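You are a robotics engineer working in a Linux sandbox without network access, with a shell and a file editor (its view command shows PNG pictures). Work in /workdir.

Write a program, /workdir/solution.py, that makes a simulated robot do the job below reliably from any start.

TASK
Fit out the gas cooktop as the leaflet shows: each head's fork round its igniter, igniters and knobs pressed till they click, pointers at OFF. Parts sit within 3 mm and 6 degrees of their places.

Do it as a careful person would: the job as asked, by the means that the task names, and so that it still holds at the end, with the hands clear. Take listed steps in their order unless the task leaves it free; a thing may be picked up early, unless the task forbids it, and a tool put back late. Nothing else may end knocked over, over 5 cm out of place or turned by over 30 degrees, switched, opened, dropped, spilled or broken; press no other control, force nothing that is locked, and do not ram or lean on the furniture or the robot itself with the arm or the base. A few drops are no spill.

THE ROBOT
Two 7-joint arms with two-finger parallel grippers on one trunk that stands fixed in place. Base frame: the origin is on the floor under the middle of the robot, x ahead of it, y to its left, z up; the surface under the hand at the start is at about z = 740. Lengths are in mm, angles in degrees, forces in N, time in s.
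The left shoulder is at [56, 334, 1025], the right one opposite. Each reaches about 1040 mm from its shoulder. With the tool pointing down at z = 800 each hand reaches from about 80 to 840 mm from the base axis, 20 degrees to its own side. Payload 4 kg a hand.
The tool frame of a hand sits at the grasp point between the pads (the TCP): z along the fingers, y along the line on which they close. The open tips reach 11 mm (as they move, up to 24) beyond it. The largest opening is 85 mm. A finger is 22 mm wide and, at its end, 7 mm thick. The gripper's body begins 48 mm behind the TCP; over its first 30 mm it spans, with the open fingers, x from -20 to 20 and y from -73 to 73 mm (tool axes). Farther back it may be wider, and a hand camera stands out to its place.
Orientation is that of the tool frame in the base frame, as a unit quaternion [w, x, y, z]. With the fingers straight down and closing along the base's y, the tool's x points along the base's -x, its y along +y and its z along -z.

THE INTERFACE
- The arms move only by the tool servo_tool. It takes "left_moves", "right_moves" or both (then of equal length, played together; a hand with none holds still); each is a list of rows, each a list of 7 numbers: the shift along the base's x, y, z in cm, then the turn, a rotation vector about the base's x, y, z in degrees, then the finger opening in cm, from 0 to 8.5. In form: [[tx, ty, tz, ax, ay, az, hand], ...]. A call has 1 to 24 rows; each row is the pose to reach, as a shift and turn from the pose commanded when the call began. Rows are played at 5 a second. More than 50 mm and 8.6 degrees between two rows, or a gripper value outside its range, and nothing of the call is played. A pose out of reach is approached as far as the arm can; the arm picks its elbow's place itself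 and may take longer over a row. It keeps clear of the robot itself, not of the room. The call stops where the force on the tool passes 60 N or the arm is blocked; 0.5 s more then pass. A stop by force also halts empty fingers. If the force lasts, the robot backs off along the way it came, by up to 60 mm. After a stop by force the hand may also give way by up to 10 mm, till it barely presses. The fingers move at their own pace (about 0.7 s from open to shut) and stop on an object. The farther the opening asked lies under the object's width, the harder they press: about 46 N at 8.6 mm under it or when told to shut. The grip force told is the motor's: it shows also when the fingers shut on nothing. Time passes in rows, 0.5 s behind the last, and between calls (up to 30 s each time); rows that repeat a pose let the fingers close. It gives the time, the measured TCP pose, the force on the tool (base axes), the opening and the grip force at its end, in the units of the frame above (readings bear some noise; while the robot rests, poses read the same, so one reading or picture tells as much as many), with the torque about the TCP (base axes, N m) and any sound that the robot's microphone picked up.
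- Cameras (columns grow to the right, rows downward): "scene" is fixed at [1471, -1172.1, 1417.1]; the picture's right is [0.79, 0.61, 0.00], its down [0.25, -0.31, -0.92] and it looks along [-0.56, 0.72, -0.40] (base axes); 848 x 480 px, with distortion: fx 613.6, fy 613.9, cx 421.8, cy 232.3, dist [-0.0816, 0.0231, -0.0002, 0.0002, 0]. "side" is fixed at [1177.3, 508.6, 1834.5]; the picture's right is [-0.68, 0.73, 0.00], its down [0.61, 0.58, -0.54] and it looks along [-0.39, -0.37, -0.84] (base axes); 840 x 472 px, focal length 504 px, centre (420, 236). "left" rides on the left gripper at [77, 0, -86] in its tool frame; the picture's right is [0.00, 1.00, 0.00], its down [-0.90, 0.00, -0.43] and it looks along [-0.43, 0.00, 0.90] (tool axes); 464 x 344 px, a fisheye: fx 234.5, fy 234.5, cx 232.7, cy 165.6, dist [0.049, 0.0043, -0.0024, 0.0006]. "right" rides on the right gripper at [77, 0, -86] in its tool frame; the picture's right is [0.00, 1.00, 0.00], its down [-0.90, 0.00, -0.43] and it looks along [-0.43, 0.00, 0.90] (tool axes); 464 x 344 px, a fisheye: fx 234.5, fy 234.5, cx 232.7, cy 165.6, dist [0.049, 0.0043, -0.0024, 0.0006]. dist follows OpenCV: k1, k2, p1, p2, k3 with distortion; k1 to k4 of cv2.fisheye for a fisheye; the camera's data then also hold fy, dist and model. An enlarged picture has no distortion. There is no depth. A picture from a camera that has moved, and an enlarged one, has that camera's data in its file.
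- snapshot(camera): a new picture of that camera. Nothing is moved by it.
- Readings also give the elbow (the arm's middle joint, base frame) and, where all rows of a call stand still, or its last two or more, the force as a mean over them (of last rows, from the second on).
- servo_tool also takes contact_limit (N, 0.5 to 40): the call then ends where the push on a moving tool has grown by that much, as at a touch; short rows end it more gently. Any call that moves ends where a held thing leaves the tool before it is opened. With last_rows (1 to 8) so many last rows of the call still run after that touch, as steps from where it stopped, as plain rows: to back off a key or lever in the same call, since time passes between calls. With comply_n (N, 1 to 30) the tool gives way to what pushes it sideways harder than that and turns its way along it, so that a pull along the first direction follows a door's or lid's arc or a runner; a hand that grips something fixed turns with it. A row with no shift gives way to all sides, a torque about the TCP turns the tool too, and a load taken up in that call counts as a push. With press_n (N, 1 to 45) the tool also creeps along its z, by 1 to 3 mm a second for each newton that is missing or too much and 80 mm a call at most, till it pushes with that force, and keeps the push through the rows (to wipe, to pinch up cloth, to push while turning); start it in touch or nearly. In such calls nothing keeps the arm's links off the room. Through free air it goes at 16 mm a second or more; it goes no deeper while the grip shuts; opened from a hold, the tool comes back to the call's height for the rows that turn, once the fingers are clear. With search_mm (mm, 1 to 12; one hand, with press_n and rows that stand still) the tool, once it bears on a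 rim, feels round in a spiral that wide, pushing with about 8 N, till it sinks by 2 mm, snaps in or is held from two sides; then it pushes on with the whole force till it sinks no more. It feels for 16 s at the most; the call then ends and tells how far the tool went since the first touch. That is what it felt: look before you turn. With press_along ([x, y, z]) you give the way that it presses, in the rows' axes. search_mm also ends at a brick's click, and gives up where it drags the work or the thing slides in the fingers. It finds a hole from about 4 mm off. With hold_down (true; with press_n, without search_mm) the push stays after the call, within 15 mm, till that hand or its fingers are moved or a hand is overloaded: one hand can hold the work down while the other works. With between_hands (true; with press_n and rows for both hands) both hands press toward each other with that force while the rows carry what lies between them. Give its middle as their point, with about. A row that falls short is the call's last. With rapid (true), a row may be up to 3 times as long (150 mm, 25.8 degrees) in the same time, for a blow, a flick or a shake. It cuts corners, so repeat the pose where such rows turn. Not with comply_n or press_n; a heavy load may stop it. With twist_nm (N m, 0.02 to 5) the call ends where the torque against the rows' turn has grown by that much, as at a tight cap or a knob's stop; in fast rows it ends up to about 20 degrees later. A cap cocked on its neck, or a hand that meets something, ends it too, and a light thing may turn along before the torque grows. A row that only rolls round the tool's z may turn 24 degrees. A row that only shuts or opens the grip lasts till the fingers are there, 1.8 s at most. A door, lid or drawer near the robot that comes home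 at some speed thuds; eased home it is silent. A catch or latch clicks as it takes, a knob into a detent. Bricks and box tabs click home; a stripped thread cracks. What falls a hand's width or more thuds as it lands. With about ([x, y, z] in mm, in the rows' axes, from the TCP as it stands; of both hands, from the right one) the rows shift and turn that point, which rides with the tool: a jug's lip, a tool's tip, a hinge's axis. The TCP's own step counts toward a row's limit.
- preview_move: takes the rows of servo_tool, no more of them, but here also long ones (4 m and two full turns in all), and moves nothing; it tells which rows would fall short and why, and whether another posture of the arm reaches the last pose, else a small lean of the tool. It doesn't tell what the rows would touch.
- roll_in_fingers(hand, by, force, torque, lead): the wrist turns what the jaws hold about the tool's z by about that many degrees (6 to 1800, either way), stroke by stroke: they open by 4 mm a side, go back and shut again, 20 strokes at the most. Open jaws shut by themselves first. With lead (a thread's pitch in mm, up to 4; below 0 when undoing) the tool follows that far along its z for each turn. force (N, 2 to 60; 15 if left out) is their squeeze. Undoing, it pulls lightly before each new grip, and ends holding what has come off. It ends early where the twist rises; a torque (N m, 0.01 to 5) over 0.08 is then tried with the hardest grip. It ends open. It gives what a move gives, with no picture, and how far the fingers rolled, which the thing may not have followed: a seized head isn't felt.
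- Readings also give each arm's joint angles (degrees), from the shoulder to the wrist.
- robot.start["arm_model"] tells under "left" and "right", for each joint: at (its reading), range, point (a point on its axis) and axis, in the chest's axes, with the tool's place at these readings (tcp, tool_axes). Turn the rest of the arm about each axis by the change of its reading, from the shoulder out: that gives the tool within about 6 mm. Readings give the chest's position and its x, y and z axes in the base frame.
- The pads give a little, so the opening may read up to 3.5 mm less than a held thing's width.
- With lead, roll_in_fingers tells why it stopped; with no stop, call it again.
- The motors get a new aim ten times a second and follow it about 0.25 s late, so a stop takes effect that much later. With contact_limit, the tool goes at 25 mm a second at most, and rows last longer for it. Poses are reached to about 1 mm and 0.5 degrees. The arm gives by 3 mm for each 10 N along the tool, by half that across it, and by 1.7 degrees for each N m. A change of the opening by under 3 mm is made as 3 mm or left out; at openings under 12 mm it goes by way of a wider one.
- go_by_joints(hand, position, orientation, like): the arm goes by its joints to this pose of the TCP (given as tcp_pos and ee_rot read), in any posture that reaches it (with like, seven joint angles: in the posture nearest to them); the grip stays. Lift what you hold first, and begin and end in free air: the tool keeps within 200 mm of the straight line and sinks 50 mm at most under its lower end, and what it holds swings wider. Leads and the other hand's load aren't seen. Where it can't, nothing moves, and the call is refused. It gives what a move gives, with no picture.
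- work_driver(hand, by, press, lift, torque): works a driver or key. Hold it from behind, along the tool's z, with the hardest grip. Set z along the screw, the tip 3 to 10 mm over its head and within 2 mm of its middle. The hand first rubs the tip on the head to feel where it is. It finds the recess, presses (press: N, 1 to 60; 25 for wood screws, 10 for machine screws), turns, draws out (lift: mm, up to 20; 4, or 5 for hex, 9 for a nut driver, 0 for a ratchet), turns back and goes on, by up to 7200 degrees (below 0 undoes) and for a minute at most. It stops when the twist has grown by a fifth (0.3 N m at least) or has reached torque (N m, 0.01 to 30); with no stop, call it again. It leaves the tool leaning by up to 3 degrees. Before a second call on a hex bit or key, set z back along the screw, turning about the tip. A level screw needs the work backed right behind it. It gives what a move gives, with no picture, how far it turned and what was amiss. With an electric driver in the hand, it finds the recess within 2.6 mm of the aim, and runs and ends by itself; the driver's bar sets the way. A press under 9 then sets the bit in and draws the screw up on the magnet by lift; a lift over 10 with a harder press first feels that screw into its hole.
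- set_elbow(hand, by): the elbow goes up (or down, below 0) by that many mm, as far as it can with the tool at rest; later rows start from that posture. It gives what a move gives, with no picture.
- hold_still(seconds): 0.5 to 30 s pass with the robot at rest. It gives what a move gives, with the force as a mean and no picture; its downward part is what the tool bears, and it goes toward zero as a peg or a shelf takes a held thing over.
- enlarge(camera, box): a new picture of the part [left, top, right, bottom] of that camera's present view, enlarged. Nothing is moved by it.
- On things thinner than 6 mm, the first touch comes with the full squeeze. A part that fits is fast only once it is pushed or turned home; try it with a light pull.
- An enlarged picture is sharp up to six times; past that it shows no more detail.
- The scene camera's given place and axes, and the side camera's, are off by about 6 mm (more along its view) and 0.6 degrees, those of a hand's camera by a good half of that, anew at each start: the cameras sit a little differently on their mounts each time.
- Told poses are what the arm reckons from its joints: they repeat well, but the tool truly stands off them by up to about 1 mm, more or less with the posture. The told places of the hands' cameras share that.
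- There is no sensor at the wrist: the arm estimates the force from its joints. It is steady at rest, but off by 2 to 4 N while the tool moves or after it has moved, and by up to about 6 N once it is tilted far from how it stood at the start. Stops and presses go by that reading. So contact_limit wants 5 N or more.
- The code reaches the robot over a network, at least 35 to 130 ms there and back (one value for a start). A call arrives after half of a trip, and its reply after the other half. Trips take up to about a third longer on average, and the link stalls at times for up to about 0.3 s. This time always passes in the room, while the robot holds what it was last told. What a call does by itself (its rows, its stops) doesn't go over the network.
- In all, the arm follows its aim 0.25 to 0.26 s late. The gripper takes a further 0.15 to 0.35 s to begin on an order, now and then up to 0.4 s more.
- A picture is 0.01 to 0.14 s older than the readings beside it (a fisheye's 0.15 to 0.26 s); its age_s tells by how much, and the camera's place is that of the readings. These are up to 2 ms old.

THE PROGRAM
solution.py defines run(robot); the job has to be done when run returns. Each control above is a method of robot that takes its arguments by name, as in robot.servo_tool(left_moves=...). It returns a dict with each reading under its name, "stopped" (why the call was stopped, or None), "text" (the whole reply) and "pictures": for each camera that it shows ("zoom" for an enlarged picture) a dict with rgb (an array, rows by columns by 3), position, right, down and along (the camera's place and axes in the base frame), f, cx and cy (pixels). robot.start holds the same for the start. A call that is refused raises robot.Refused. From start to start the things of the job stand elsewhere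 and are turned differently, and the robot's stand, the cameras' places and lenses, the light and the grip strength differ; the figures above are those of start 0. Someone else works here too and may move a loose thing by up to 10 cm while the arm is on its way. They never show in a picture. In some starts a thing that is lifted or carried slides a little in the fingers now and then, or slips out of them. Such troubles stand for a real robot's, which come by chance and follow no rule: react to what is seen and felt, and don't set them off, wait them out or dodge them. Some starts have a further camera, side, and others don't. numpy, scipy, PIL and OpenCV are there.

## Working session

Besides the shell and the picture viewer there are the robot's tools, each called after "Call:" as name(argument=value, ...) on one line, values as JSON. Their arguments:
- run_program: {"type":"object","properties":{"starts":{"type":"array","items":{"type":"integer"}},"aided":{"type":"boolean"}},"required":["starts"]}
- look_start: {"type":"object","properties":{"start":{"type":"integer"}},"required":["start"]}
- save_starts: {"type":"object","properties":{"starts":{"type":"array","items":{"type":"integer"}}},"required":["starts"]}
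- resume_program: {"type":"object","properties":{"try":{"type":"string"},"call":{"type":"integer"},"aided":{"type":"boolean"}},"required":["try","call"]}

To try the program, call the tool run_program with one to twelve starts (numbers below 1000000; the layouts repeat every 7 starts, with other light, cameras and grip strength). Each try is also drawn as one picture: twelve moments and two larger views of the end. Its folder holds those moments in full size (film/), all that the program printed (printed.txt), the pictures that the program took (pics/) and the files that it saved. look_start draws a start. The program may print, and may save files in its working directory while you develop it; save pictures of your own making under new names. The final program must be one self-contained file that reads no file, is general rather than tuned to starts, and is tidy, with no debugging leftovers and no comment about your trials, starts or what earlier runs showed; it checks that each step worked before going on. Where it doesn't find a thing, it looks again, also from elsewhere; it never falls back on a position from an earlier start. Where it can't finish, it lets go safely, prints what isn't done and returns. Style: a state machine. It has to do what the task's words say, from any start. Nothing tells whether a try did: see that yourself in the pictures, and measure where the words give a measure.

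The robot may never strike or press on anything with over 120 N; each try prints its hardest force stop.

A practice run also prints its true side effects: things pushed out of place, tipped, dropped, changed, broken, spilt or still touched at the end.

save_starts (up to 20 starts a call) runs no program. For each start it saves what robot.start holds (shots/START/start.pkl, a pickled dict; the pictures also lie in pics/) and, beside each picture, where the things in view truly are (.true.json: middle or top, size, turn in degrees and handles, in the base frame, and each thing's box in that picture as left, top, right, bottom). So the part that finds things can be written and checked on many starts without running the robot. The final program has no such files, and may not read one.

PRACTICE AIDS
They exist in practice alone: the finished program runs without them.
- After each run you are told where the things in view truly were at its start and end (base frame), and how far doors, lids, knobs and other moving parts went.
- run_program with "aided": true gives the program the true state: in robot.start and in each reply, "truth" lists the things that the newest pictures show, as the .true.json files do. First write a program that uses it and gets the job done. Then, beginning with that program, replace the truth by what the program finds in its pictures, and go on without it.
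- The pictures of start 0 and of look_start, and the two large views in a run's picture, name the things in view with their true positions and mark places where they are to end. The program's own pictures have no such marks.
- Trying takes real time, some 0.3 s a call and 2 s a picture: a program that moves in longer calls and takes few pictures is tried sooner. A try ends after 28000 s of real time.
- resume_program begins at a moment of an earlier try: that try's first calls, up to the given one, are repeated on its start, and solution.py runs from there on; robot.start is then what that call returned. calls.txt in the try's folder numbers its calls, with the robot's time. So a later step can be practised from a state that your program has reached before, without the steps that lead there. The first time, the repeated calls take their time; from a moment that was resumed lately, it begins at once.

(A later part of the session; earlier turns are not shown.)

```bash
cd /workdir && wc -l src/* hook.py exp/*.py && cat src/1_geometry.py
```

```text
  252 src/1_geometry.py
  230 src/2_shapes.py
  307 src/3_vision.py
  154 src/4_arms.py
  164 src/5_planner.py
  544 src/6_job.py
   70 hook.py
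   46 exp/drop.py
    9 exp/e1.py
   15 exp/e2.py
   13 exp/e3.py
   13 exp/head.py
   46 exp/hunt_v.py
 1863 total
import functools
import itertools

import cv2
import numpy as np
from scipy import fft
from scipy.optimize import linear_sum_assignment
from scipy.spatial.transform import Rotation


# ---------------------------------------------------------------- frames (mm, degrees)

def frame(position=(0, 0, 0), turn=(0, 0, 0)):
    """4x4 pose from a position and a rotation vector."""
    pose = np.eye(4)
    pose[:3, :3] = Rotation.from_rotvec(np.array(turn, float), degrees=True).as_matrix()
    pose[:3, 3] = position
    return pose


def level(x, y, z, yaw=0.0):
    return frame((x, y, z), (0, 0, yaw))


def inverse(pose):
    return np.linalg.inv(pose)


def apply(pose, points):
    """Points moved by a pose, or by each of a stack of poses."""
    turned = np.asarray(points, float) @ np.swapaxes(pose[..., :3, :3], -1, -2)
    return turned + (pose[:3, 3] if pose.ndim == 2 else pose[:, None, :3, 3])


def shifted(pose, shift):
    return frame(shift) @ pose


def raised(pose, height):
    return shifted(pose, (0, 0, height))


def turn_between(start, end):
    return Rotation.from_matrix(end[:3, :3] @ start[:3, :3].T).as_rotvec(degrees=True)


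def blend(start, end, part):
    pose = frame(turn=turn_between(start, end) * part) @ start
    pose[:3, 3] = start[:3, 3] + (end[:3, 3] - start[:3, 3]) * part
    return pose


def yaw_of(pose):
    return np.degrees(np.arctan2(pose[1, 0] - pose[0, 1], pose[0, 0] + pose[1, 1]))


def lean_of(pose):
    return np.degrees(np.arccos(np.clip(pose[2, 2], -1, 1)))


def wrap(angle, period=360.0):
    return (angle + period / 2) % period - period / 2


def upright(pose):
    return level(*pose[:3, 3], yaw_of(pose))


def apart(a, b):
    """Horizontal distance between two poses."""
    return np.linalg.norm(a[:2, 3] - b[:2, 3])


def alike(a, b, distance, angle):
    return np.linalg.norm((a - b)[:3, 3]) < distance and np.linalg.norm(turn_between(a, b)) < angle


def tool_pose(position, heading, tilt):
    """Fingers down with the camera toward `heading`, the tips leaning that way by `tilt`."""
    return level(*position, heading) @ frame(turn=(0, -tilt, 0)) @ frame(turn=(180, 0, 0))


def heading_of(tool):
    return np.degrees(np.arctan2(tool[..., 0, 1], -tool[..., 1, 1]))


def tilt_of(tool):
    return np.degrees(np.arctan2(tool[..., 2, 0], -tool[..., 2, 2]))


def eased(tools, part=1.0):
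    """Tool poses with their tilt brought back into the usual range, or so much of the way."""
    change = (np.clip(tilt_of(tools), 0, 35) - tilt_of(tools)) * part
    tools = tools.copy()
    tools[..., :3, :3] @= Rotation.from_rotvec(np.multiply.outer(change, [0, 1, 0]), degrees=True).as_matrix()
    return tools


def unit(v):
    return v / np.maximum(np.linalg.norm(v, axis=-1, keepdims=True), 1e-9)


# ---------------------------------------------------------------- shapes

class Shape:
    """A body in its own frame: solids that block the view and the hand, and the edges that show."""

    def __init__(self, name, **facts):
        self.name = name
        self.rings = np.zeros((0, 6))      # x, y, inner radius, outer radius, bottom, top
        self.boxes = np.zeros((0, 6))      # low corner, high corner
        self.edges = np.zeros((0, 10))     # point, direction, side it shows from, seen from all round
        self.flanks = []                   # round walls: radius and height at the lower and the upper end
        self.__dict__.update(facts)

    def ring(self, inner, outer, bottom, top, at=(0, 0)):
        self.rings = np.vstack([self.rings, [*at, inner, outer, bottom, top]])

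    def box(self, a, b):
        self.boxes = np.vstack([self.boxes, [*np.minimum(a, b), *np.maximum(a, b)]])

    def add_edges(self, points, directions, facing, outline):
        columns = [np.broadcast_to(c, (len(points), 3)) for c in (points, directions, facing)]
        self.edges = np.vstack([self.edges, np.hstack(columns + [np.full((len(points), 1), outline)])])

    def rim(self, radius, z, at=(0, 0), side=0, outline=False):
        """A level circle; side +1 or -1 if it shows only from outside or only from inside."""
        angles = np.linspace(0, 2 * np.pi, int(np.clip(radius * 2.5, 20, 72)), endpoint=False) + 0.07
        out = np.c_[np.cos(angles), np.sin(angles), 0 * angles]
        self.add_edges(out * radius + [*at, z], np.cross([0, 0, 1], out), out * side, outline)

    def line(self, a, b, step=3.0, facing=(0, 0, 0), outline=False):
        a, b = np.array(a, float), np.array(b, float)
        count = max(2, round(np.linalg.norm(b - a) / step))
        parts = (np.arange(count)[:, None] + 0.5) / count
        self.add_edges(a + (b - a) * parts, unit(b - a), np.array(facing, float), outline)

    def fourfold(self):
        """Repeat the boxes and edges in all four quarters."""
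        boxes, edges = self.boxes, self.edges
        for yaw in (90, 180, 270):
            quarter = level(0, 0, 0, yaw)
            for box in boxes:
                self.box(*apply(quarter, box.reshape(2, 3)))
            turned = apply(quarter, edges[:, :9].reshape(-1, 3)).reshape(-1, 9)
            self.edges = np.vstack([self.edges, np.c_[turned, edges[:, 9]]])

    def seen_from(self, eye):
        """The edges that show from a point; from the side or from below, also those of the flanks."""
        shown, distance = Shape(self.name, edges=self.edges), np.hypot(*eye[:2])
        for r0, z0, r1, z1 in self.flanks if eye[2] < distance else []:
            shown.rim(r0, z0)
            for side in (-1, 1) if distance > r0 else ():
                angle = np.arctan2(eye[1], eye[0]) + side * np.arccos(r0 / distance)
                out = np.array([np.cos(angle), np.sin(angle)])
                shown.line([*out * r0, z0 + 0.5], [*out * r1, z1 - 0.5], step=1)
        edges = shown.edges[((eye - shown.edges[:, :3]) * shown.edges[:, 6:9]).sum(1) >= 0]
        return edges[~self.hides(edges[:, :3], eye, -0.6)]

    def hides(self, points, eye, grow):
        """Which points lie behind the solids (grown by `grow`), as seen from `eye`."""
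        rays = eye - points
        rays[np.abs(rays) < 1e-6] = 1e-6
        hidden = np.zeros(len(points), bool)
        if len(self.boxes):
            a = (self.boxes[:, None, :3] - grow - points) / rays
            b = (self.boxes[:, None, 3:] + grow - points) / rays
            enter, leave = np.minimum(a, b).max(2), np.maximum(a, b).min(2)
            hidden |= (np.maximum(enter, 0) < np.minimum(leave, 1)).any(0)
        if len(self.rings):
            x, y, inner, outer, bottom, top = self.rings.T[:, :, None]
            a, b = (bottom - grow - points[:, 2]) / rays[:, 2], (top + grow - points[:, 2]) / rays[:, 2]
            enter, leave = np.maximum(np.minimum(a, b), 0), np.minimum(np.maximum(a, b), 1)
            x, y = points[:, 0] - x, points[:, 1] - y
            nearest = np.clip(-(x * rays[:, 0] + y * rays[:, 1]) / (rays[:, :2] ** 2).sum(1), enter, leave)
            radii = [np.hypot(x + t * rays[:, 0], y + t * rays[:, 1]) for t in (nearest, enter, leave)]
            solid = (radii[0] < outer + grow) & ((inner == 0) | (np.maximum(*radii[1:]) > inner - grow))
            hidden |= ((enter < leave) & solid).any(0)
        return hidden

    def gap(self, points):
        """How far points are beside the solids that reach up to them; negative inside or under one."""
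        gap = np.full(len(points), np.inf)
        for box in self.boxes:
            beside = np.maximum(box[:2] - points[:, :2], points[:, :2] - box[3:5]).max(1)
            gap = np.minimum(gap, np.where(points[:, 2] < box[5], beside, np.inf))
        for x, y, inner, outer, _, top in self.rings:
            radius = np.hypot(points[:, 0] - x, points[:, 1] - y)
            beside = np.maximum(radius - outer, inner - radius) if inner else radius - outer
            gap = np.minimum(gap, np.where(points[:, 2] < top, beside, np.inf))
        return gap

    def cloud(self, step):
        """Points over the solids; boxes larger than a finger's pad get them more thinly."""
        points = []
        for box in self.boxes:
            size = box[3:] - box[:3]
            counts = np.ceil(size / max(step, np.sort(size)[1] / 4)).astype(int)
            cells = np.array(list(np.ndindex(*counts + 1)))
            points.append(box[:3] + cells[((cells == 0) | (cells == counts)).any(1)] / counts * size)
        for x, y, _, radius, bottom, _ in self.rings:
            angles = np.arange(0, 2 * np.pi, step / max(radius, step))
            points.append(np.c_[x + radius * np.cos(angles), y + radius * np.sin(angles), bottom + 0 * angles])
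        return np.vstack(points)

    def middle(self, pose):
        return apply(pose, (0, 0, self.height / 2))

    def bounds(self):
        reach = self.rings[:, 3:4]
        low = np.vstack([self.boxes[:, :3], np.c_[self.rings[:, :2] - reach, self.rings[:, 4]]])
        high = np.vstack([self.boxes[:, 3:], np.c_[self.rings[:, :2] + reach, self.rings[:, 5]]])
        return low.min(0), high.max(0)


class Thing:
    """A shape at a pose in the base frame."""

    def __init__(self, shape, pose):
        self.shape, self.pose = shape, pose

    def hides(self, points, eye, grow):
        back = inverse(self.pose)
        return self.shape.hides(apply(back, points), apply(back, eye), grow)

    def gap(self, points):
        """Like Shape.gap, for points that are near; only in rough steps if the thing is tipped over."""
        gap = np.full(len(points), np.inf)
        low, high = self.shape.bounds
        corners = apply(self.pose, list(itertools.product(*zip(low, high))))
        (x0, y0, _), (x1, y1, top) = corners.min(0) - 20, corners.max(0) + [20, 20, 2]
        x, y, z = points.T
        near = (z < top) & (x > x0) & (x < x1) & (y > y0) & (y < y1)
        if lean_of(self.pose) < 20:
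            gap[near] = self.shape.gap(apply(inverse(self.pose), points[near]))
            return gap
        for grow, value in ((9, 7), (5, 3), (1.3, 0)):
            near[near] = self.hides(points[near], points[near] + [0, 0, 500], grow)
            gap[near] = value
        return gap


def clearance(clouds, things):
    """For each of a stack of point clouds, the least gap to any of the things."""
    points = clouds.reshape(-1, 3)
    gap = np.full(len(points), np.inf)
    for thing in things:
        np.minimum(gap, thing.gap(points), out=gap)
    return gap.reshape(clouds.shape[:2]).min(1)
```

```bash
cd /workdir && cat src/2_shapes.py
```

```text
# Parts have their origin in the middle of their underside; +y is the fork's or the pointer's side.
# symmetry: the turn after which a part is the same again (5 for round ones); size: its radius;
# probe: radius and height of a spot that has its colour; width: what the jaws close on;
# low: how near to its underside the finger tips go; grips: (x, heading) of the places to take it by;
# turns: in how many steps round its axis these repeat; bands: heights at which to take it when it has fallen;
# leans: how it may lean when it is let go, and still come to stand.

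PLATE = 46.0
BURNERS = {'large': (-105, 75, 31), 'medium': (105, 110, 26), 'small': (105, -90, 21)}   # x, y, radius
PLAY = 9.0          # how much wider than a part the jaws open
SPINDLES = [(-171, -160), (-109, -160), (-47, -160)]


class Part(Shape):
    symmetry, grips, turns, bands, leans = 5, [(0, 0)], 72, [], (0, 30, 60)

    def hull(self):
        """Points on which it may rest, whichever way up."""
        return np.vstack([self.cloud(4), self.edges[::2, :3]])


def cooktop_shape():
    """Origin in the middle of the plate's top; +y is its back, where the OFF marks lie."""
    s = Shape('cooktop')
    s.box((-220, -220, -4), (220, 220, 0))
    s.box((-200, -200, -PLATE), (200, 200, 0))
    for x, y, r in BURNERS.values():
        s.ring(0, r + 3, 0, 8, (x, y))
        s.ring(0, 8, 8, 13.7, (x, y))
        s.rim(r + 29.9, 0, (x, y), outline=True)
        s.rim(r + 2, 8, (x, y))
        s.rim(6.5, 13.7, (x, y))
        s.rim(3.2, 13.7, (x, y))
        socket = (x, y + r + 12)
        s.ring(4.5, 7.5, 0, 8.5, socket)
        for radius, z in ((4.3, 8.2), (5.6, 9.5), (7.5, 8.7)):
            s.rim(radius, z, socket)
        for dx, dy in itertools.product((-85.5, 85.5), repeat=2):
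            cup = (x + dx, y + dy)
            s.ring(8, 10.5, 0, 4, cup)
            for radius, z, side in ((10.3, 0, 1), (10.4, 3.3, -1), (6.1, 0, -1), (6.2, 1.9, 1)):
                s.rim(radius, z, cup, side)
    for spindle in SPINDLES:
        s.ring(0, 3, 0, 17.5, spindle)
        s.rim(2, 18, spindle)
        s.rim(3, 17, spindle)
        s.rim(3, 0, spindle, side=1)
    return s


def igniter_shape():
    s = Part('igniter', colour='light', probe=(3, 28), size=6.1, height=33, width=12.4, low=10,
             bands=[12, 19, 23], leans=[0])
    s.ring(0, 4, 0, 7)
    s.ring(0, 6.1, 7, 27)
    s.ring(0, 1.3, 27, 32.3)
    s.rim(4.7, 28.2)
    s.rim(6.2, 26.7, outline=True)
    s.rim(6.2, 7.3, side=1)
    s.rim(1.2, 32.3)
    s.flanks = [(3.9, 0.3, 4, 7), (6.1, 7.3, 6.1, 26.7), (1.2, 28.2, 1.2, 32.3)]
    return s


def head_shape(size):
    r = BURNERS[size][2]
    s = Part(size + ' head', colour='light', probe=(r - 3, 12), size=r + 17, height=12, width=2 * r, low=1.5,
             symmetry=360, bands=[6, 9.5])
    s.ring(r - 6, r, 0, 12)
    s.ring(8.9, r - 6, 0, 5.2)
    s.rim(r - 0.5, 12, outline=True)
    s.rim(r - 5, 12, outline=True)
    s.rim(8.9, 5.2, outline=True)
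    s.flanks = [(r, 0, r, 12), (8.9, 0, 8.9, 5.2)]
    for side in (-1, 1):
        s.box((side * 8.4, r - 4, 0), (side * 11.4, r + 17, 4.5))
        for x in (9, 10.9):
            s.line((side * x, r + 1, 4.5), (side * x, r + 16, 4.5), step=1.5)
            s.line((side * x, r + 1, 0), (side * x, r + 16, 0), step=1.5, facing=(side * np.sign(x - 10), 0, -1))
    return s


def flame_ring_shape():
    s = Part('flame ring', colour='light', probe=(28, 14), size=31, height=14, width=62, low=5.5, bands=[10])
    s.ring(25, 31, 5, 14)
    s.ring(20, 23.5, 0, 7.5)
    s.rim(30.4, 14, outline=True)
    s.rim(26, 14, outline=True)
    s.rim(19.9, 7.5, outline=True)
    s.rim(23.4, 7.7)
    s.flanks = [(31, 5, 31, 14), (23.5, 0, 23.5, 5)]
    return s


def cap_shape(size):
    r = BURNERS[size][2] + 2
    s = Part(size + ' cap', colour='dark', probe=(r / 2, 13), size=r, height=13, width=2 * r, low=3, bands=[8])
    s.ring(0, r - 9, 0, 5)
    s.ring(0, r - 0.1, 5, 11.5)
    s.ring(0, r - 1.5, 11.5, 13)
    s.rim(r - 1.5, 13)
    s.rim(r - 0.1, 11.4, outline=True)
    s.rim(r - 0.1, 6.6, side=1)
    s.flanks = [(r - 0.1, 6.6, r - 0.1, 11.4), (r - 9, 0, r - 9, 5)]
    return s


def knob_shape():
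    s = Part('knob', colour='light', probe=(10, 25), size=19, height=25, width=35.5, low=2.5, symmetry=360,
             grips=[(0, 22.5)], turns=8, bands=[9, 18], leans=(0, 25))
    s.ring(0, 19, 0, 13.5)
    s.ring(0, 17.5, 13.5, 23.3)
    s.ring(0, 16, 23.3, 25)
    s.rim(16, 25, outline=True)
    for radius, z in ((17.5, 23.4), (17.5, 14), (19, 0)):
        s.rim(radius, z, side=1)
    for x in (-1.4, 1.4):
        s.line((x, 3.5, 25), (x, 15, 25), step=1)
    s.flanks = [(19, 0, 17.5, 14), (17.5, 14, 17.5, 23.4)]
    return s


def grate_shape():
    s = Part('grate', colour='dark', probe=(55, 52), size=128, height=52, width=8, low=39, symmetry=90,
             grips=[(37, 0), (37, 180)], turns=4)
    s.box((26, -4, 41.5), (84, 4, 52))
    s.box((77, -4, 28), (90, 4, 45))
    s.box((81, -90, 22.5), (90, 90, 28.5))
    s.box((81.5, 81.5, 0), (89.5, 89.5, 23))
    for side in (-1, 1):
        s.line((27, side * 4, 52), (81, side * 4, 52), step=4, outline=True)
        s.line((35, side * 4, 41.5), (72, side * 4, 41.5), step=4, facing=(0, side, 0))
        for sign in (-1, 1):
            x = 85.5 + sign * 4.6
            s.line((x, side * 8, 28.5), (x, side * 78, 28.5), step=6, facing=(-sign, 0, 0), outline=True)
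            s.line((x, side * 8, 22.7), (x, side * 78, 22.7), step=6, facing=(sign, 0, 0))
    s.line((26, -3, 52), (26, 3, 52), step=2)
    s.fourfold()
    return s


def wok_ring_shape():
    s = Part('wok ring', colour='dark', probe=(56, 24), size=58, height=24, width=8, low=8.5, symmetry=90,
             grips=[(54, 90), (54, -90)])
    inner = [(51.5, 6), (44, 27.5), (27.5, 44), (6, 51.5)]
    outer = [(57.7, 6.5), (49.3, 30.7), (30.7, 49.3), (6.5, 57.7)]
    for side, corners in ((-1, inner), (1, outer)):
        for a, b in zip(corners, corners[1:]):
            s.line((*a, 0), (*b, 0), facing=(side * (b[1] - a[1]), side * (a[0] - b[0]), 0))
        radius = corners[0][0] + side * 0.5
        s.line((radius, -4.5, 6.3), (radius, 4.5, 6.3), step=1.5, facing=(side, 0, 0))
    s.fourfold()
    s.ring(51, 58, 6.3, 21.3)
    s.ring(54, 58, 21.3, 24)
    s.rim(58, 24, outline=True)
    s.rim(51, 21.3, outline=True)
    s.flanks = [(58, 6.3, 58, 24)]
    return s


def rack_shape():
    s = Shape('rack', colour='light', probe=(9, 12), size=71, height=12, symmetry=180)
    for side in (-1, 1):
        s.box((-69, side * 4.5, 0), (69, side * 17, 12))
        for near, far in ((4.5, 40.5), (49.5, 69)):
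            s.box((side * near, -17, 0), (side * far, 17, 12))
        s.line((-68, side * 17, 12), (68, side * 17, 12), step=6, outline=True)
        s.line((side * 69, -16, 12), (side * 69, 16, 12), step=2, outline=True)
    return s


def leaflet_shape():
    """The sheet on its stand; origin in the middle of its lower edge, from which it leans toward +y."""
    s = Shape('leaflet')
    for z in range(0, 260, 26):
        s.box((-216, z * 0.577 - 8, z), (216, 200, z + 26))
    s.line((-210, -5, 0), (210, -5, 0), step=12, facing=(0, -0.5, -0.87))
    for side in (-1, 1):
        s.line((side * 210, -5, 0), (side * 210, 143.5, 257), step=6, facing=(side, 0, 0))
    return s


def tip_reach(opening):
    """How far the finger tips stand beyond the TCP."""
    return np.sqrt(57.5 ** 2 - (opening / 2 - 5.7) ** 2) - 33


def hand_shape(opening):
    """The gripper in its tool frame; its edges are those of the pads' sides that face the camera."""
    s = Shape('hand')
    half, tip = opening / 2, tip_reach(opening)
    for side in (-1, 1):
        s.box((-11, side * half, tip - 37.5), (11, side * (half + 7), tip))
        s.box((-8, side * (half + 7), tip - 45), (8, side * (half + 13), tip - 9))
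        s.box((-14, side * (half + 3), tip - 55), (14, side * (half + 26), tip - 43))
        s.box((-20, side * min(half, half / 2 + 6), -80), (20, side * (half + 32), tip - 48))
        for y in (1.46, 6.54):
            s.line((11, side * (half + y), tip - 33), (11, side * (half + y), tip - 5), step=2)
        for x, z in ((9.54, tip - 1.46), (11, tip - 37.5)):
            s.line((x, side * (half + 2), z), (x, side * (half + 5.5), z), step=0.7)
        s.line((-5, side * half, tip), (5, side * half, tip), step=1.5)
        s.line((-11, side * half, tip - 25), (-11, side * half, tip - 6), step=2)
    s.box((-30, -42, -150), (30, 42, -70))
    return s


def hand_cloud(width):
    """Points over the hand, its camera and the wrist: open round `width`, as deep as when shut on it."""
    s = hand_shape(width + PLAY)
    s.box((30, -35, -135), (102, 35, -72))
    s.box((-48, -48, -350), (48, 48, -150))
    return s.cloud(4.0) + [0, 0, tip_reach(width) - tip_reach(width + PLAY)]


TABLE = Shape('table', boxes=np.array([[-2000.0, -2000, -100, 2000, 2000, 0]]))
COOKTOP, RACK, LEAFLET = cooktop_shape(), rack_shape(), leaflet_shape()
IGNITER, FLAME_RING, KNOB = igniter_shape(), flame_ring_shape(), knob_shape()
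GRATE, WOK_RING = grate_shape(), wok_ring_shape()
HEADS = {size: head_shape(size) for size in BURNERS}
CAPS = {size: cap_shape(size) for size in BURNERS}


def rivals(shape):
    """The parts that could be mistaken for this one."""
    kinds = [*HEADS.values(), FLAME_RING], CAPS.values()
    return [rival for kind in kinds if shape in kind for rival in kind if rival is not shape]
```

```bash
cd /workdir && cat src/3_vision.py
```

```text
# ---------------------------------------------------------------- vision

def sample(image, pixels):
    """Bilinear samples at an array of pixels with two leading axes."""
    pixels = np.asarray(pixels, np.float32)
    return cv2.remap(image, pixels[..., 0], pixels[..., 1], cv2.INTER_LINEAR, borderMode=cv2.BORDER_REPLICATE)


def edge_field(lab, soft):
    """Edge directions as doubled angles, so that polarity is lost; strong edges all count alike."""
    dx = cv2.Sobel(lab, cv2.CV_32F, 1, 0, scale=1 / 8)
    dy = cv2.Sobel(lab, cv2.CV_32F, 0, 1, scale=1 / 8)
    xx, yy, xy = (dx * dx).sum(2), (dy * dy).sum(2), (dx * dy).sum(2)
    return np.dstack([xx - yy, 2 * xy]) / (xx + yy + soft ** 2)[..., None]


def doubled(normals):
    return np.stack([normals[..., 0] ** 2 - normals[..., 1] ** 2, 2 * normals[..., 0] * normals[..., 1]], -1)


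class View:
    """An enlarged picture (a pinhole image), the camera's pose and the hand that stands in its way."""

    def __init__(self, picture, camera, hand):
        self.rgb = np.asarray(picture['rgb'], np.float32) / 255
        self.lab = cv2.GaussianBlur(cv2.cvtColor(self.rgb, cv2.COLOR_RGB2Lab), (0, 0), 1.0)
        self.focal, self.centre = picture['f'], np.array([picture['cx'], picture['cy']]) - 0.5
        self.camera, self.eye, self.hand = camera, camera[:3, 3], hand

    def project(self, points):
        local = (points - self.eye) @ self.camera[:3, :3]
        return local[..., :2] / np.maximum(local[..., 2:], 1e-3) * self.focal + self.centre

    def scale(self, points):
        """Pixels per mm at these points."""
        return self.focal / np.maximum((points - self.eye) @ self.camera[:3, 2], 1)

    def normals(self, points, directions):
        along = unit(self.project(points + directions * 0.1) - self.project(points))
        return np.stack([-along[..., 1], along[..., 0]], -1)

    def shows(self, points, others=(), margin=1.0):
        pixels = self.project(points)
        seen = ((pixels > 3) & (pixels < np.array(self.rgb.shape[1::-1]) - 4)).all(1)
        for thing in (self.hand, *others):
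            if thing is not None and thing.shape is not TABLE and seen.any():
                seen[seen] = ~thing.hides(points[seen], self.eye, margin)
        return seen

    def edges(self, thing, others=()):
        """The edge points of a thing that this view shows, in the thing's frame."""
        edges = thing.shape.seen_from(apply(inverse(thing.pose), self.eye))
        return edges[self.shows(apply(thing.pose, edges[:, :3]), others)]

    def unexplained(self, things):
        """A mask of the picture that is 0 on what these things account for, and 1 elsewhere."""
        mask = np.ones(self.rgb.shape[:2], np.float32)
        for thing in things:
            edges = self.edges(thing)
            if len(edges):
                ends = np.stack([apply(thing.pose, edges[:, :3] + edges[:, 3:6] * along) for along in (-2.2, 2.2)], 1)
                cv2.polylines(mask, np.int32(self.project(ends).round()), False, 0,
                              int(2 * np.median(self.scale(ends))) + 1)
                if isinstance(thing.shape, Part) and thing.shape.size < 50:
                    outline = cv2.convexHull(np.int32(self.project(apply(thing.pose, thing.shape.hull)).round()))
                    cv2.fillConvexPoly(mask, outline, 0)
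        return mask

    @functools.lru_cache(8)
    def field(self, blur):
        return cv2.GaussianBlur(edge_field(self.lab, 1.5), (0, 0), blur)

    def find_edges(self, pixels, normals, window):
        """Offset along each normal to the likeliest edge within `window` pixels, and its strength."""
        reach = int(np.ceil(window.max() * 2)) + 2
        steps = np.arange(-reach, reach + 1) / 2
        line = pixels[:, None] + normals[:, None] * steps[:, None]
        along = normals[:, None, ::-1] * [1, -1]
        profile = sum(sample(self.lab, line + along * k) for k in (-1.5, 0, 1.5)) / 3
        slope = np.linalg.norm(profile[:, 2:] - profile[:, :-2], axis=2)
        before, peak, after, steps = slope[:, :-2], slope[:, 1:-1], slope[:, 2:], steps[2:-2]
        score = peak / (peak + 2) * np.exp(-(steps / window[:, None]) ** 2)
        score[(peak < before) | (peak < after) | (np.abs(steps) > window[:, None])] = 0
        best = np.arange(len(pixels)), score.argmax(1)
        bend = np.minimum(before[best] - 2 * peak[best] + after[best], -1e-6)
        offset = steps[best[1]] + np.clip((before[best] - after[best]) / bend / 4, -0.25, 0.25)
        return offset, peak[best] * (score[best] > 0)

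    def colour(self, thing):
        """Median brightness and saturation on top of a part, or None if that is out of sight."""
        radius, z = thing.shape.probe
        angles = np.radians(np.arange(0, 360, 90 if thing.shape is GRATE else 30))
        points = apply(thing.pose, np.c_[radius * np.cos(angles), radius * np.sin(angles), z + 0 * angles])
        points = points[self.shows(points)]
        if not len(points):
            return None
        rgb = np.median(sample(self.rgb, self.project(points)[None])[0], axis=0)
        return rgb.max(), 1 - rgb.min() / max(rgb.max(), 0.15)


def measure(thing, views, others, window):
    """For each edge point in view: where it is, how a shift moves it across the edge in the picture,
    how far off the edge was found (mm), the edge's strength and the size of a pixel (mm)."""
    rows = [np.zeros((0, 9))]
    for view in views:
        edges = view.edges(thing, others)
        if len(edges):
            points = apply(thing.pose, edges[:, :3])
            normals = view.normals(points, edges[:, 3:6] @ thing.pose[:3, :3].T)
            pixels, scale = view.project(points), view.scale(points)
            offset, strength = view.find_edges(pixels, normals, np.maximum(window * scale, 2))
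            moves = [((view.project(points + axis * 0.1) - pixels) * normals).sum(1) * 10 for axis in np.eye(3)]
            rows.append(np.c_[points, np.transpose(moves / scale), offset / scale, strength, 1 / scale])
    return np.vstack(rows)


def fit(thing, views, sigma, others=(), axes=None, windows=(1.6, 1.0, 0.6)):
    """Pull a thing's edges onto those in the pictures and return the share of them that match.

    sigma: how well its pose is known along and about `axes` (its own place with base axes by default)."""
    axes = frame(thing.pose[:3, 3]) if axes is None else axes
    start, change = inverse(axes) @ thing.pose, np.zeros(6)
    for window in windows:
        rows = measure(thing, views, others, window)
        if len(rows) < 8:
            return 0.0
        moves, (offset, strength, pixel) = rows[:, 3:6] @ axes[:3, :3], rows[:, 6:].T
        slopes = np.c_[moves, np.radians(np.cross(apply(inverse(axes), rows[:, :3]), moves))]
        noise = np.hypot(0.08, 0.35 * pixel)
        trust = (strength / (strength + 1.5)) ** 2 * min(1, 25 / len(rows)) / noise ** 2
        prior, step = np.asarray(sigma, float) ** -2, np.zeros(6)
        for _ in range(5):
            weight = trust / (1 + ((offset - slopes @ step) / np.maximum(window / 3, noise)) ** 2)
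            normal = slopes.T @ (slopes * weight[:, None]) + np.diag(prior)
            step = np.linalg.solve(normal, slopes.T @ (weight * offset) - prior * change)
        change = change + step
        thing.pose = axes @ frame(change[:3], change[3:]) @ start
    return np.mean((strength > 0.8) & (np.abs(offset - slopes @ step) < np.hypot(0.3, 0.8 * pixel)))


def choose(thing, views, poses, blur, others=()):
    """Put the thing at that one of the poses where its edges run best along those in the pictures."""
    poses, score = np.array(poses), 0
    for view in views:
        edges = view.edges(thing, others)
        edges = edges[::1 + len(edges) // 250]
        if len(edges):
            points = apply(poses, edges[:, :3])
            normals = view.normals(points, edges[:, 3:6] @ np.swapaxes(poses[:, :3, :3], 1, 2))
            width = blur * np.median(view.scale(points[0]))
            field = view.field(round(max(width, 0.5), 1))
            score = score + (sample(field, view.project(points)) * doubled(normals)).sum((1, 2))
    if np.any(score):
        moved = ((poses - thing.pose)[:, :3, 3] ** 2).sum(1)
        thing.pose = poses[np.argmax(score * (1 - 0.1 * np.sqrt(moved / max(moved.max(), 1))))]


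def choose_sheet(thing, views, poses, others):
    """Put a sheet at that one of the poses where its edges best part white paper from the brown table."""
    poses, edges, score = np.array(poses), thing.shape.edges, 0
    for view in views:
        brown = np.clip(4 - 5 * view.rgb.min(2) / np.maximum(view.rgb.max(2), 0.1), 0, 1)
        inside, outside = (apply(poses, edges[:, :3] + edges[:, 6:9] * out) for out in (-5, 5))
        seen = view.shows(outside.reshape(-1, 3), others, 4).reshape(len(poses), -1)
        score = score + (seen * (sample(brown, view.project(outside)) - sample(brown, view.project(inside)))).sum(1)
    thing.pose = poses[np.argmax(score)]


def spread(reach, step):
    return np.arange(-round(reach / step), round(reach / step) + 1) * step


def around(pose, reach, step, turn=0, turn_step=1):
    """Poses on a level grid about a pose."""
    turned = [pose @ level(0, 0, 0, yaw) for yaw in spread(turn, turn_step)]
    shifts = np.zeros((len(spread(reach, step)) ** 2, 1, 4, 4))
    shifts[:, 0, :2, 3] = list(itertools.product(spread(reach, step), repeat=2))
    return (np.array(turned) + shifts).reshape(-1, 4, 4)


class Plan:
    """The edges that some views show of a level rectangle, looked at from straight above,
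    less those of the known things."""

    def __init__(self, views, low, high, step, known=()):
        self.views, self.masks, self.step, self.layers = views, [view.unexplained(known) for view in views], step, {}
        self.grid = np.dstack(np.meshgrid(np.arange(low[0], high[0], step), np.arange(low[1], high[1], step)))

    def layer(self, z):
        if z not in self.layers:
            points = np.dstack([self.grid, np.full(self.grid.shape[:2], z)])
            field, total = 0, 1e-12
            for view, mask in zip(self.views, self.masks):
                coarse = points[::4, ::4]
                seen = view.shows(coarse.reshape(-1, 3)).reshape(coarse.shape[:2]).astype(np.float32)
                seen = cv2.resize(seen, points.shape[1::-1]) > 0.99
                weight = seen * unit(view.eye - points)[..., 2] ** 8
                shrink = self.step * np.median(view.scale(coarse))
                lab = cv2.GaussianBlur(view.lab, (0, 0), shrink / 2) if shrink > 2 else view.lab
                pixels = view.project(points)
                field = field + edge_field(sample(lab, pixels), 2.5) * (weight * sample(mask, pixels))[..., None]
                total = total + weight
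            self.layers[z] = (field / total[..., None]).astype(np.float32)
        return self.layers[z]

    def matches(self, shape, z, yaws, count):
        """The best `count` places for a shape that stands at height z, as (score, pose)."""
        edges = shape.edges[shape.edges[:, 9] > 0]
        half = int(np.hypot(*edges[:, :2].T).max() / self.step) + 2
        scores = []
        for yaw in yaws:
            turn, score = level(0, 0, 0, yaw), 0
            for height in np.unique(edges[:, 2]):
                rows = edges[edges[:, 2] == height]
                cells = np.round(apply(turn, rows[:, :3])[:, :2] / self.step).astype(int) + half
                kernel = np.zeros((2 * half + 1, 2 * half + 1, 2), np.float32)
                np.add.at(kernel, (cells[:, 1], cells[:, 0]), -doubled(apply(turn, rows[:, 3:6])))
                layer = self.layer(round(z + height))
                for k in range(2):
                    score = score + cv2.filter2D(layer[..., k], -1, kernel[..., k], borderType=cv2.BORDER_CONSTANT)
            scores.append(score / len(edges))
        best, which, found = np.max(scores, 0), np.argmax(scores, 0), []
        for _ in range(count):
            row, column = np.unravel_index(best.argmax(), best.shape)
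            found.append((best[row, column], level(*self.grid[row, column], z, yaws[which[row, column]])))
            cv2.circle(best, (int(column), int(row)), max(half // 2, 6), -1, -1)
        return found



def attitudes(shape):
    """The ways a part may lie, as poses with its middle at the origin."""
    step, most, spins = (7, 28, np.arange(0, 90, 3)) if shape is GRATE else (10, 180, [0])
    return [level(0, 0, 0, toward) @ frame(turn=(0, lean, 0)) @ level(0, 0, -shape.height / 2, spin - toward)
            for lean in np.arange(0, most + 1, step) for spin in spins
            for toward in np.linspace(0, 360, max(round(360 * np.sin(np.radians(lean)) / step), 1), endpoint=False)]


def likelihood(pose):
    """Parts seldom turn right over, and from below they look much like a part of their top."""
    return 1 - 0.2 * np.clip(lean_of(pose) / 45 - 2, 0, 1)


def find_anyhow(shape, views, centre, reach, heights, step, known):
    """Scores and poses, the best first, of a part in any attitude with its middle within `reach` of centre (x, y).

    The edges that it would show in each attitude are slid over plans of the views at each of the heights."""
    count, spectra = fft.next_fast_len(int(2 * (reach + shape.size + 8) / step)), []
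    for view in views:
        plan = Plan([view], centre - count * step / 2, centre + (count - 1) * step / 2, step, known)
        spectra.append(fft.fft2([cv2.GaussianBlur(plan.layer(z), (0, 0), 0.8) @ np.complex64([1, 1j])
                                 for z in heights]))
    inside, found = np.abs(plan.grid - centre).max(2) <= reach, []
    for attitude in attitudes(shape):
        total, length = 0, 0
        for view, spectrum in zip(views, spectra):
            eye = view.eye - [*centre, np.mean(heights)]
            edges = shape.seen_from(apply(inverse(attitude), eye))
            ends = [apply(attitude, edges[:, :3] + edges[:, 3:6] * along) for along in (0, 0.1)]
            points, ahead = [eye[:2] + (end - eye)[:, :2] * eye[2] / (eye[2] - end[:, 2:]) for end in ends]
            cells, kernel = np.round(points / step).astype(int), np.zeros((count, count), np.complex64)
            kernel[cells[:, 1], cells[:, 0]] = -doubled(unit(ahead - points)) @ [1, 1j]
            total, length = total + spectrum * fft.fft2(kernel).conj(), length + np.count_nonzero(kernel)
        for score, z in zip(fft.ifft2(total).real * inside / np.sqrt(length), heights):
            cell = np.unravel_index(score.argmax(), score.shape)
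            found.append((score[cell] * likelihood(attitude), shifted(attitude, (*plan.grid[cell], z))))
    return sorted(found, key=lambda item: -item[0])[:600]


def could_rest(thing, others, slack):
    """Whether a part is within `slack` of resting on the other things, and not inside them."""
    points = apply(thing.pose, thing.shape.hull)
    lifted = points + [0, 0, slack]
    return (not any(other.hides(lifted, lifted + 0.01, -slack / 2).any() for other in others)
            and any(other.hides(points, points - [0, 0, slack], 2).any() for other in others))


def best_few(shape, found, others, count, distance, angle):
    """The first of the scored poses in which a part could rest, and that differ by some distance or angle."""
    few = []
    for score, pose in found:
        if len(few) < count and all(
                np.linalg.norm((shape.middle(pose) - shape.middle(other)) * [1, 1, 0.4]) > distance
                or pose[:3, 2] @ other[:3, 2] < np.cos(np.radians(angle)) for _, other in few):
            few += [(score, pose)] if could_rest(Thing(shape, pose), others, 8) else []
    return few


def agreement(thing, views, others):
    """How well and how plentifully the pictures bear out a thing's edges."""
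    offset, strength, pixel = measure(thing, views, others, 0.8)[:, 6:].T
    matches = np.count_nonzero((strength > 0.8) & (np.abs(offset) < np.hypot(0.3, 0.8 * pixel)))
    return matches ** 4 / max(len(offset), 1) ** 3 * likelihood(thing.pose)


def settle(thing, views, others):
    """Fit a part in all six ways from a rough pose with any spin; returns the share of edges that match."""
    def refit(*windows):
        return fit(thing, views, (3, 3, 5, 7, 7, 7), others, frame(thing.shape.middle(thing.pose)), windows)

    refit(2.5, 1.6, 1.0)
    if thing.shape.symmetry > 5 and thing.shape is not GRATE:
        spun = [Thing(thing.shape, thing.pose @ level(0, 0, 0, spin)) for spin in range(0, thing.shape.symmetry, 30)]
        for trial in spun:
            choose(trial, views, around(trial.pose, 0, 1, 16, 2), 0.5, others)
        thing.pose = max(spun, key=lambda trial: (could_rest(trial, others, 4), agreement(trial, views, others))).pose
    return refit(1.4, 0.9, 0.6)
```

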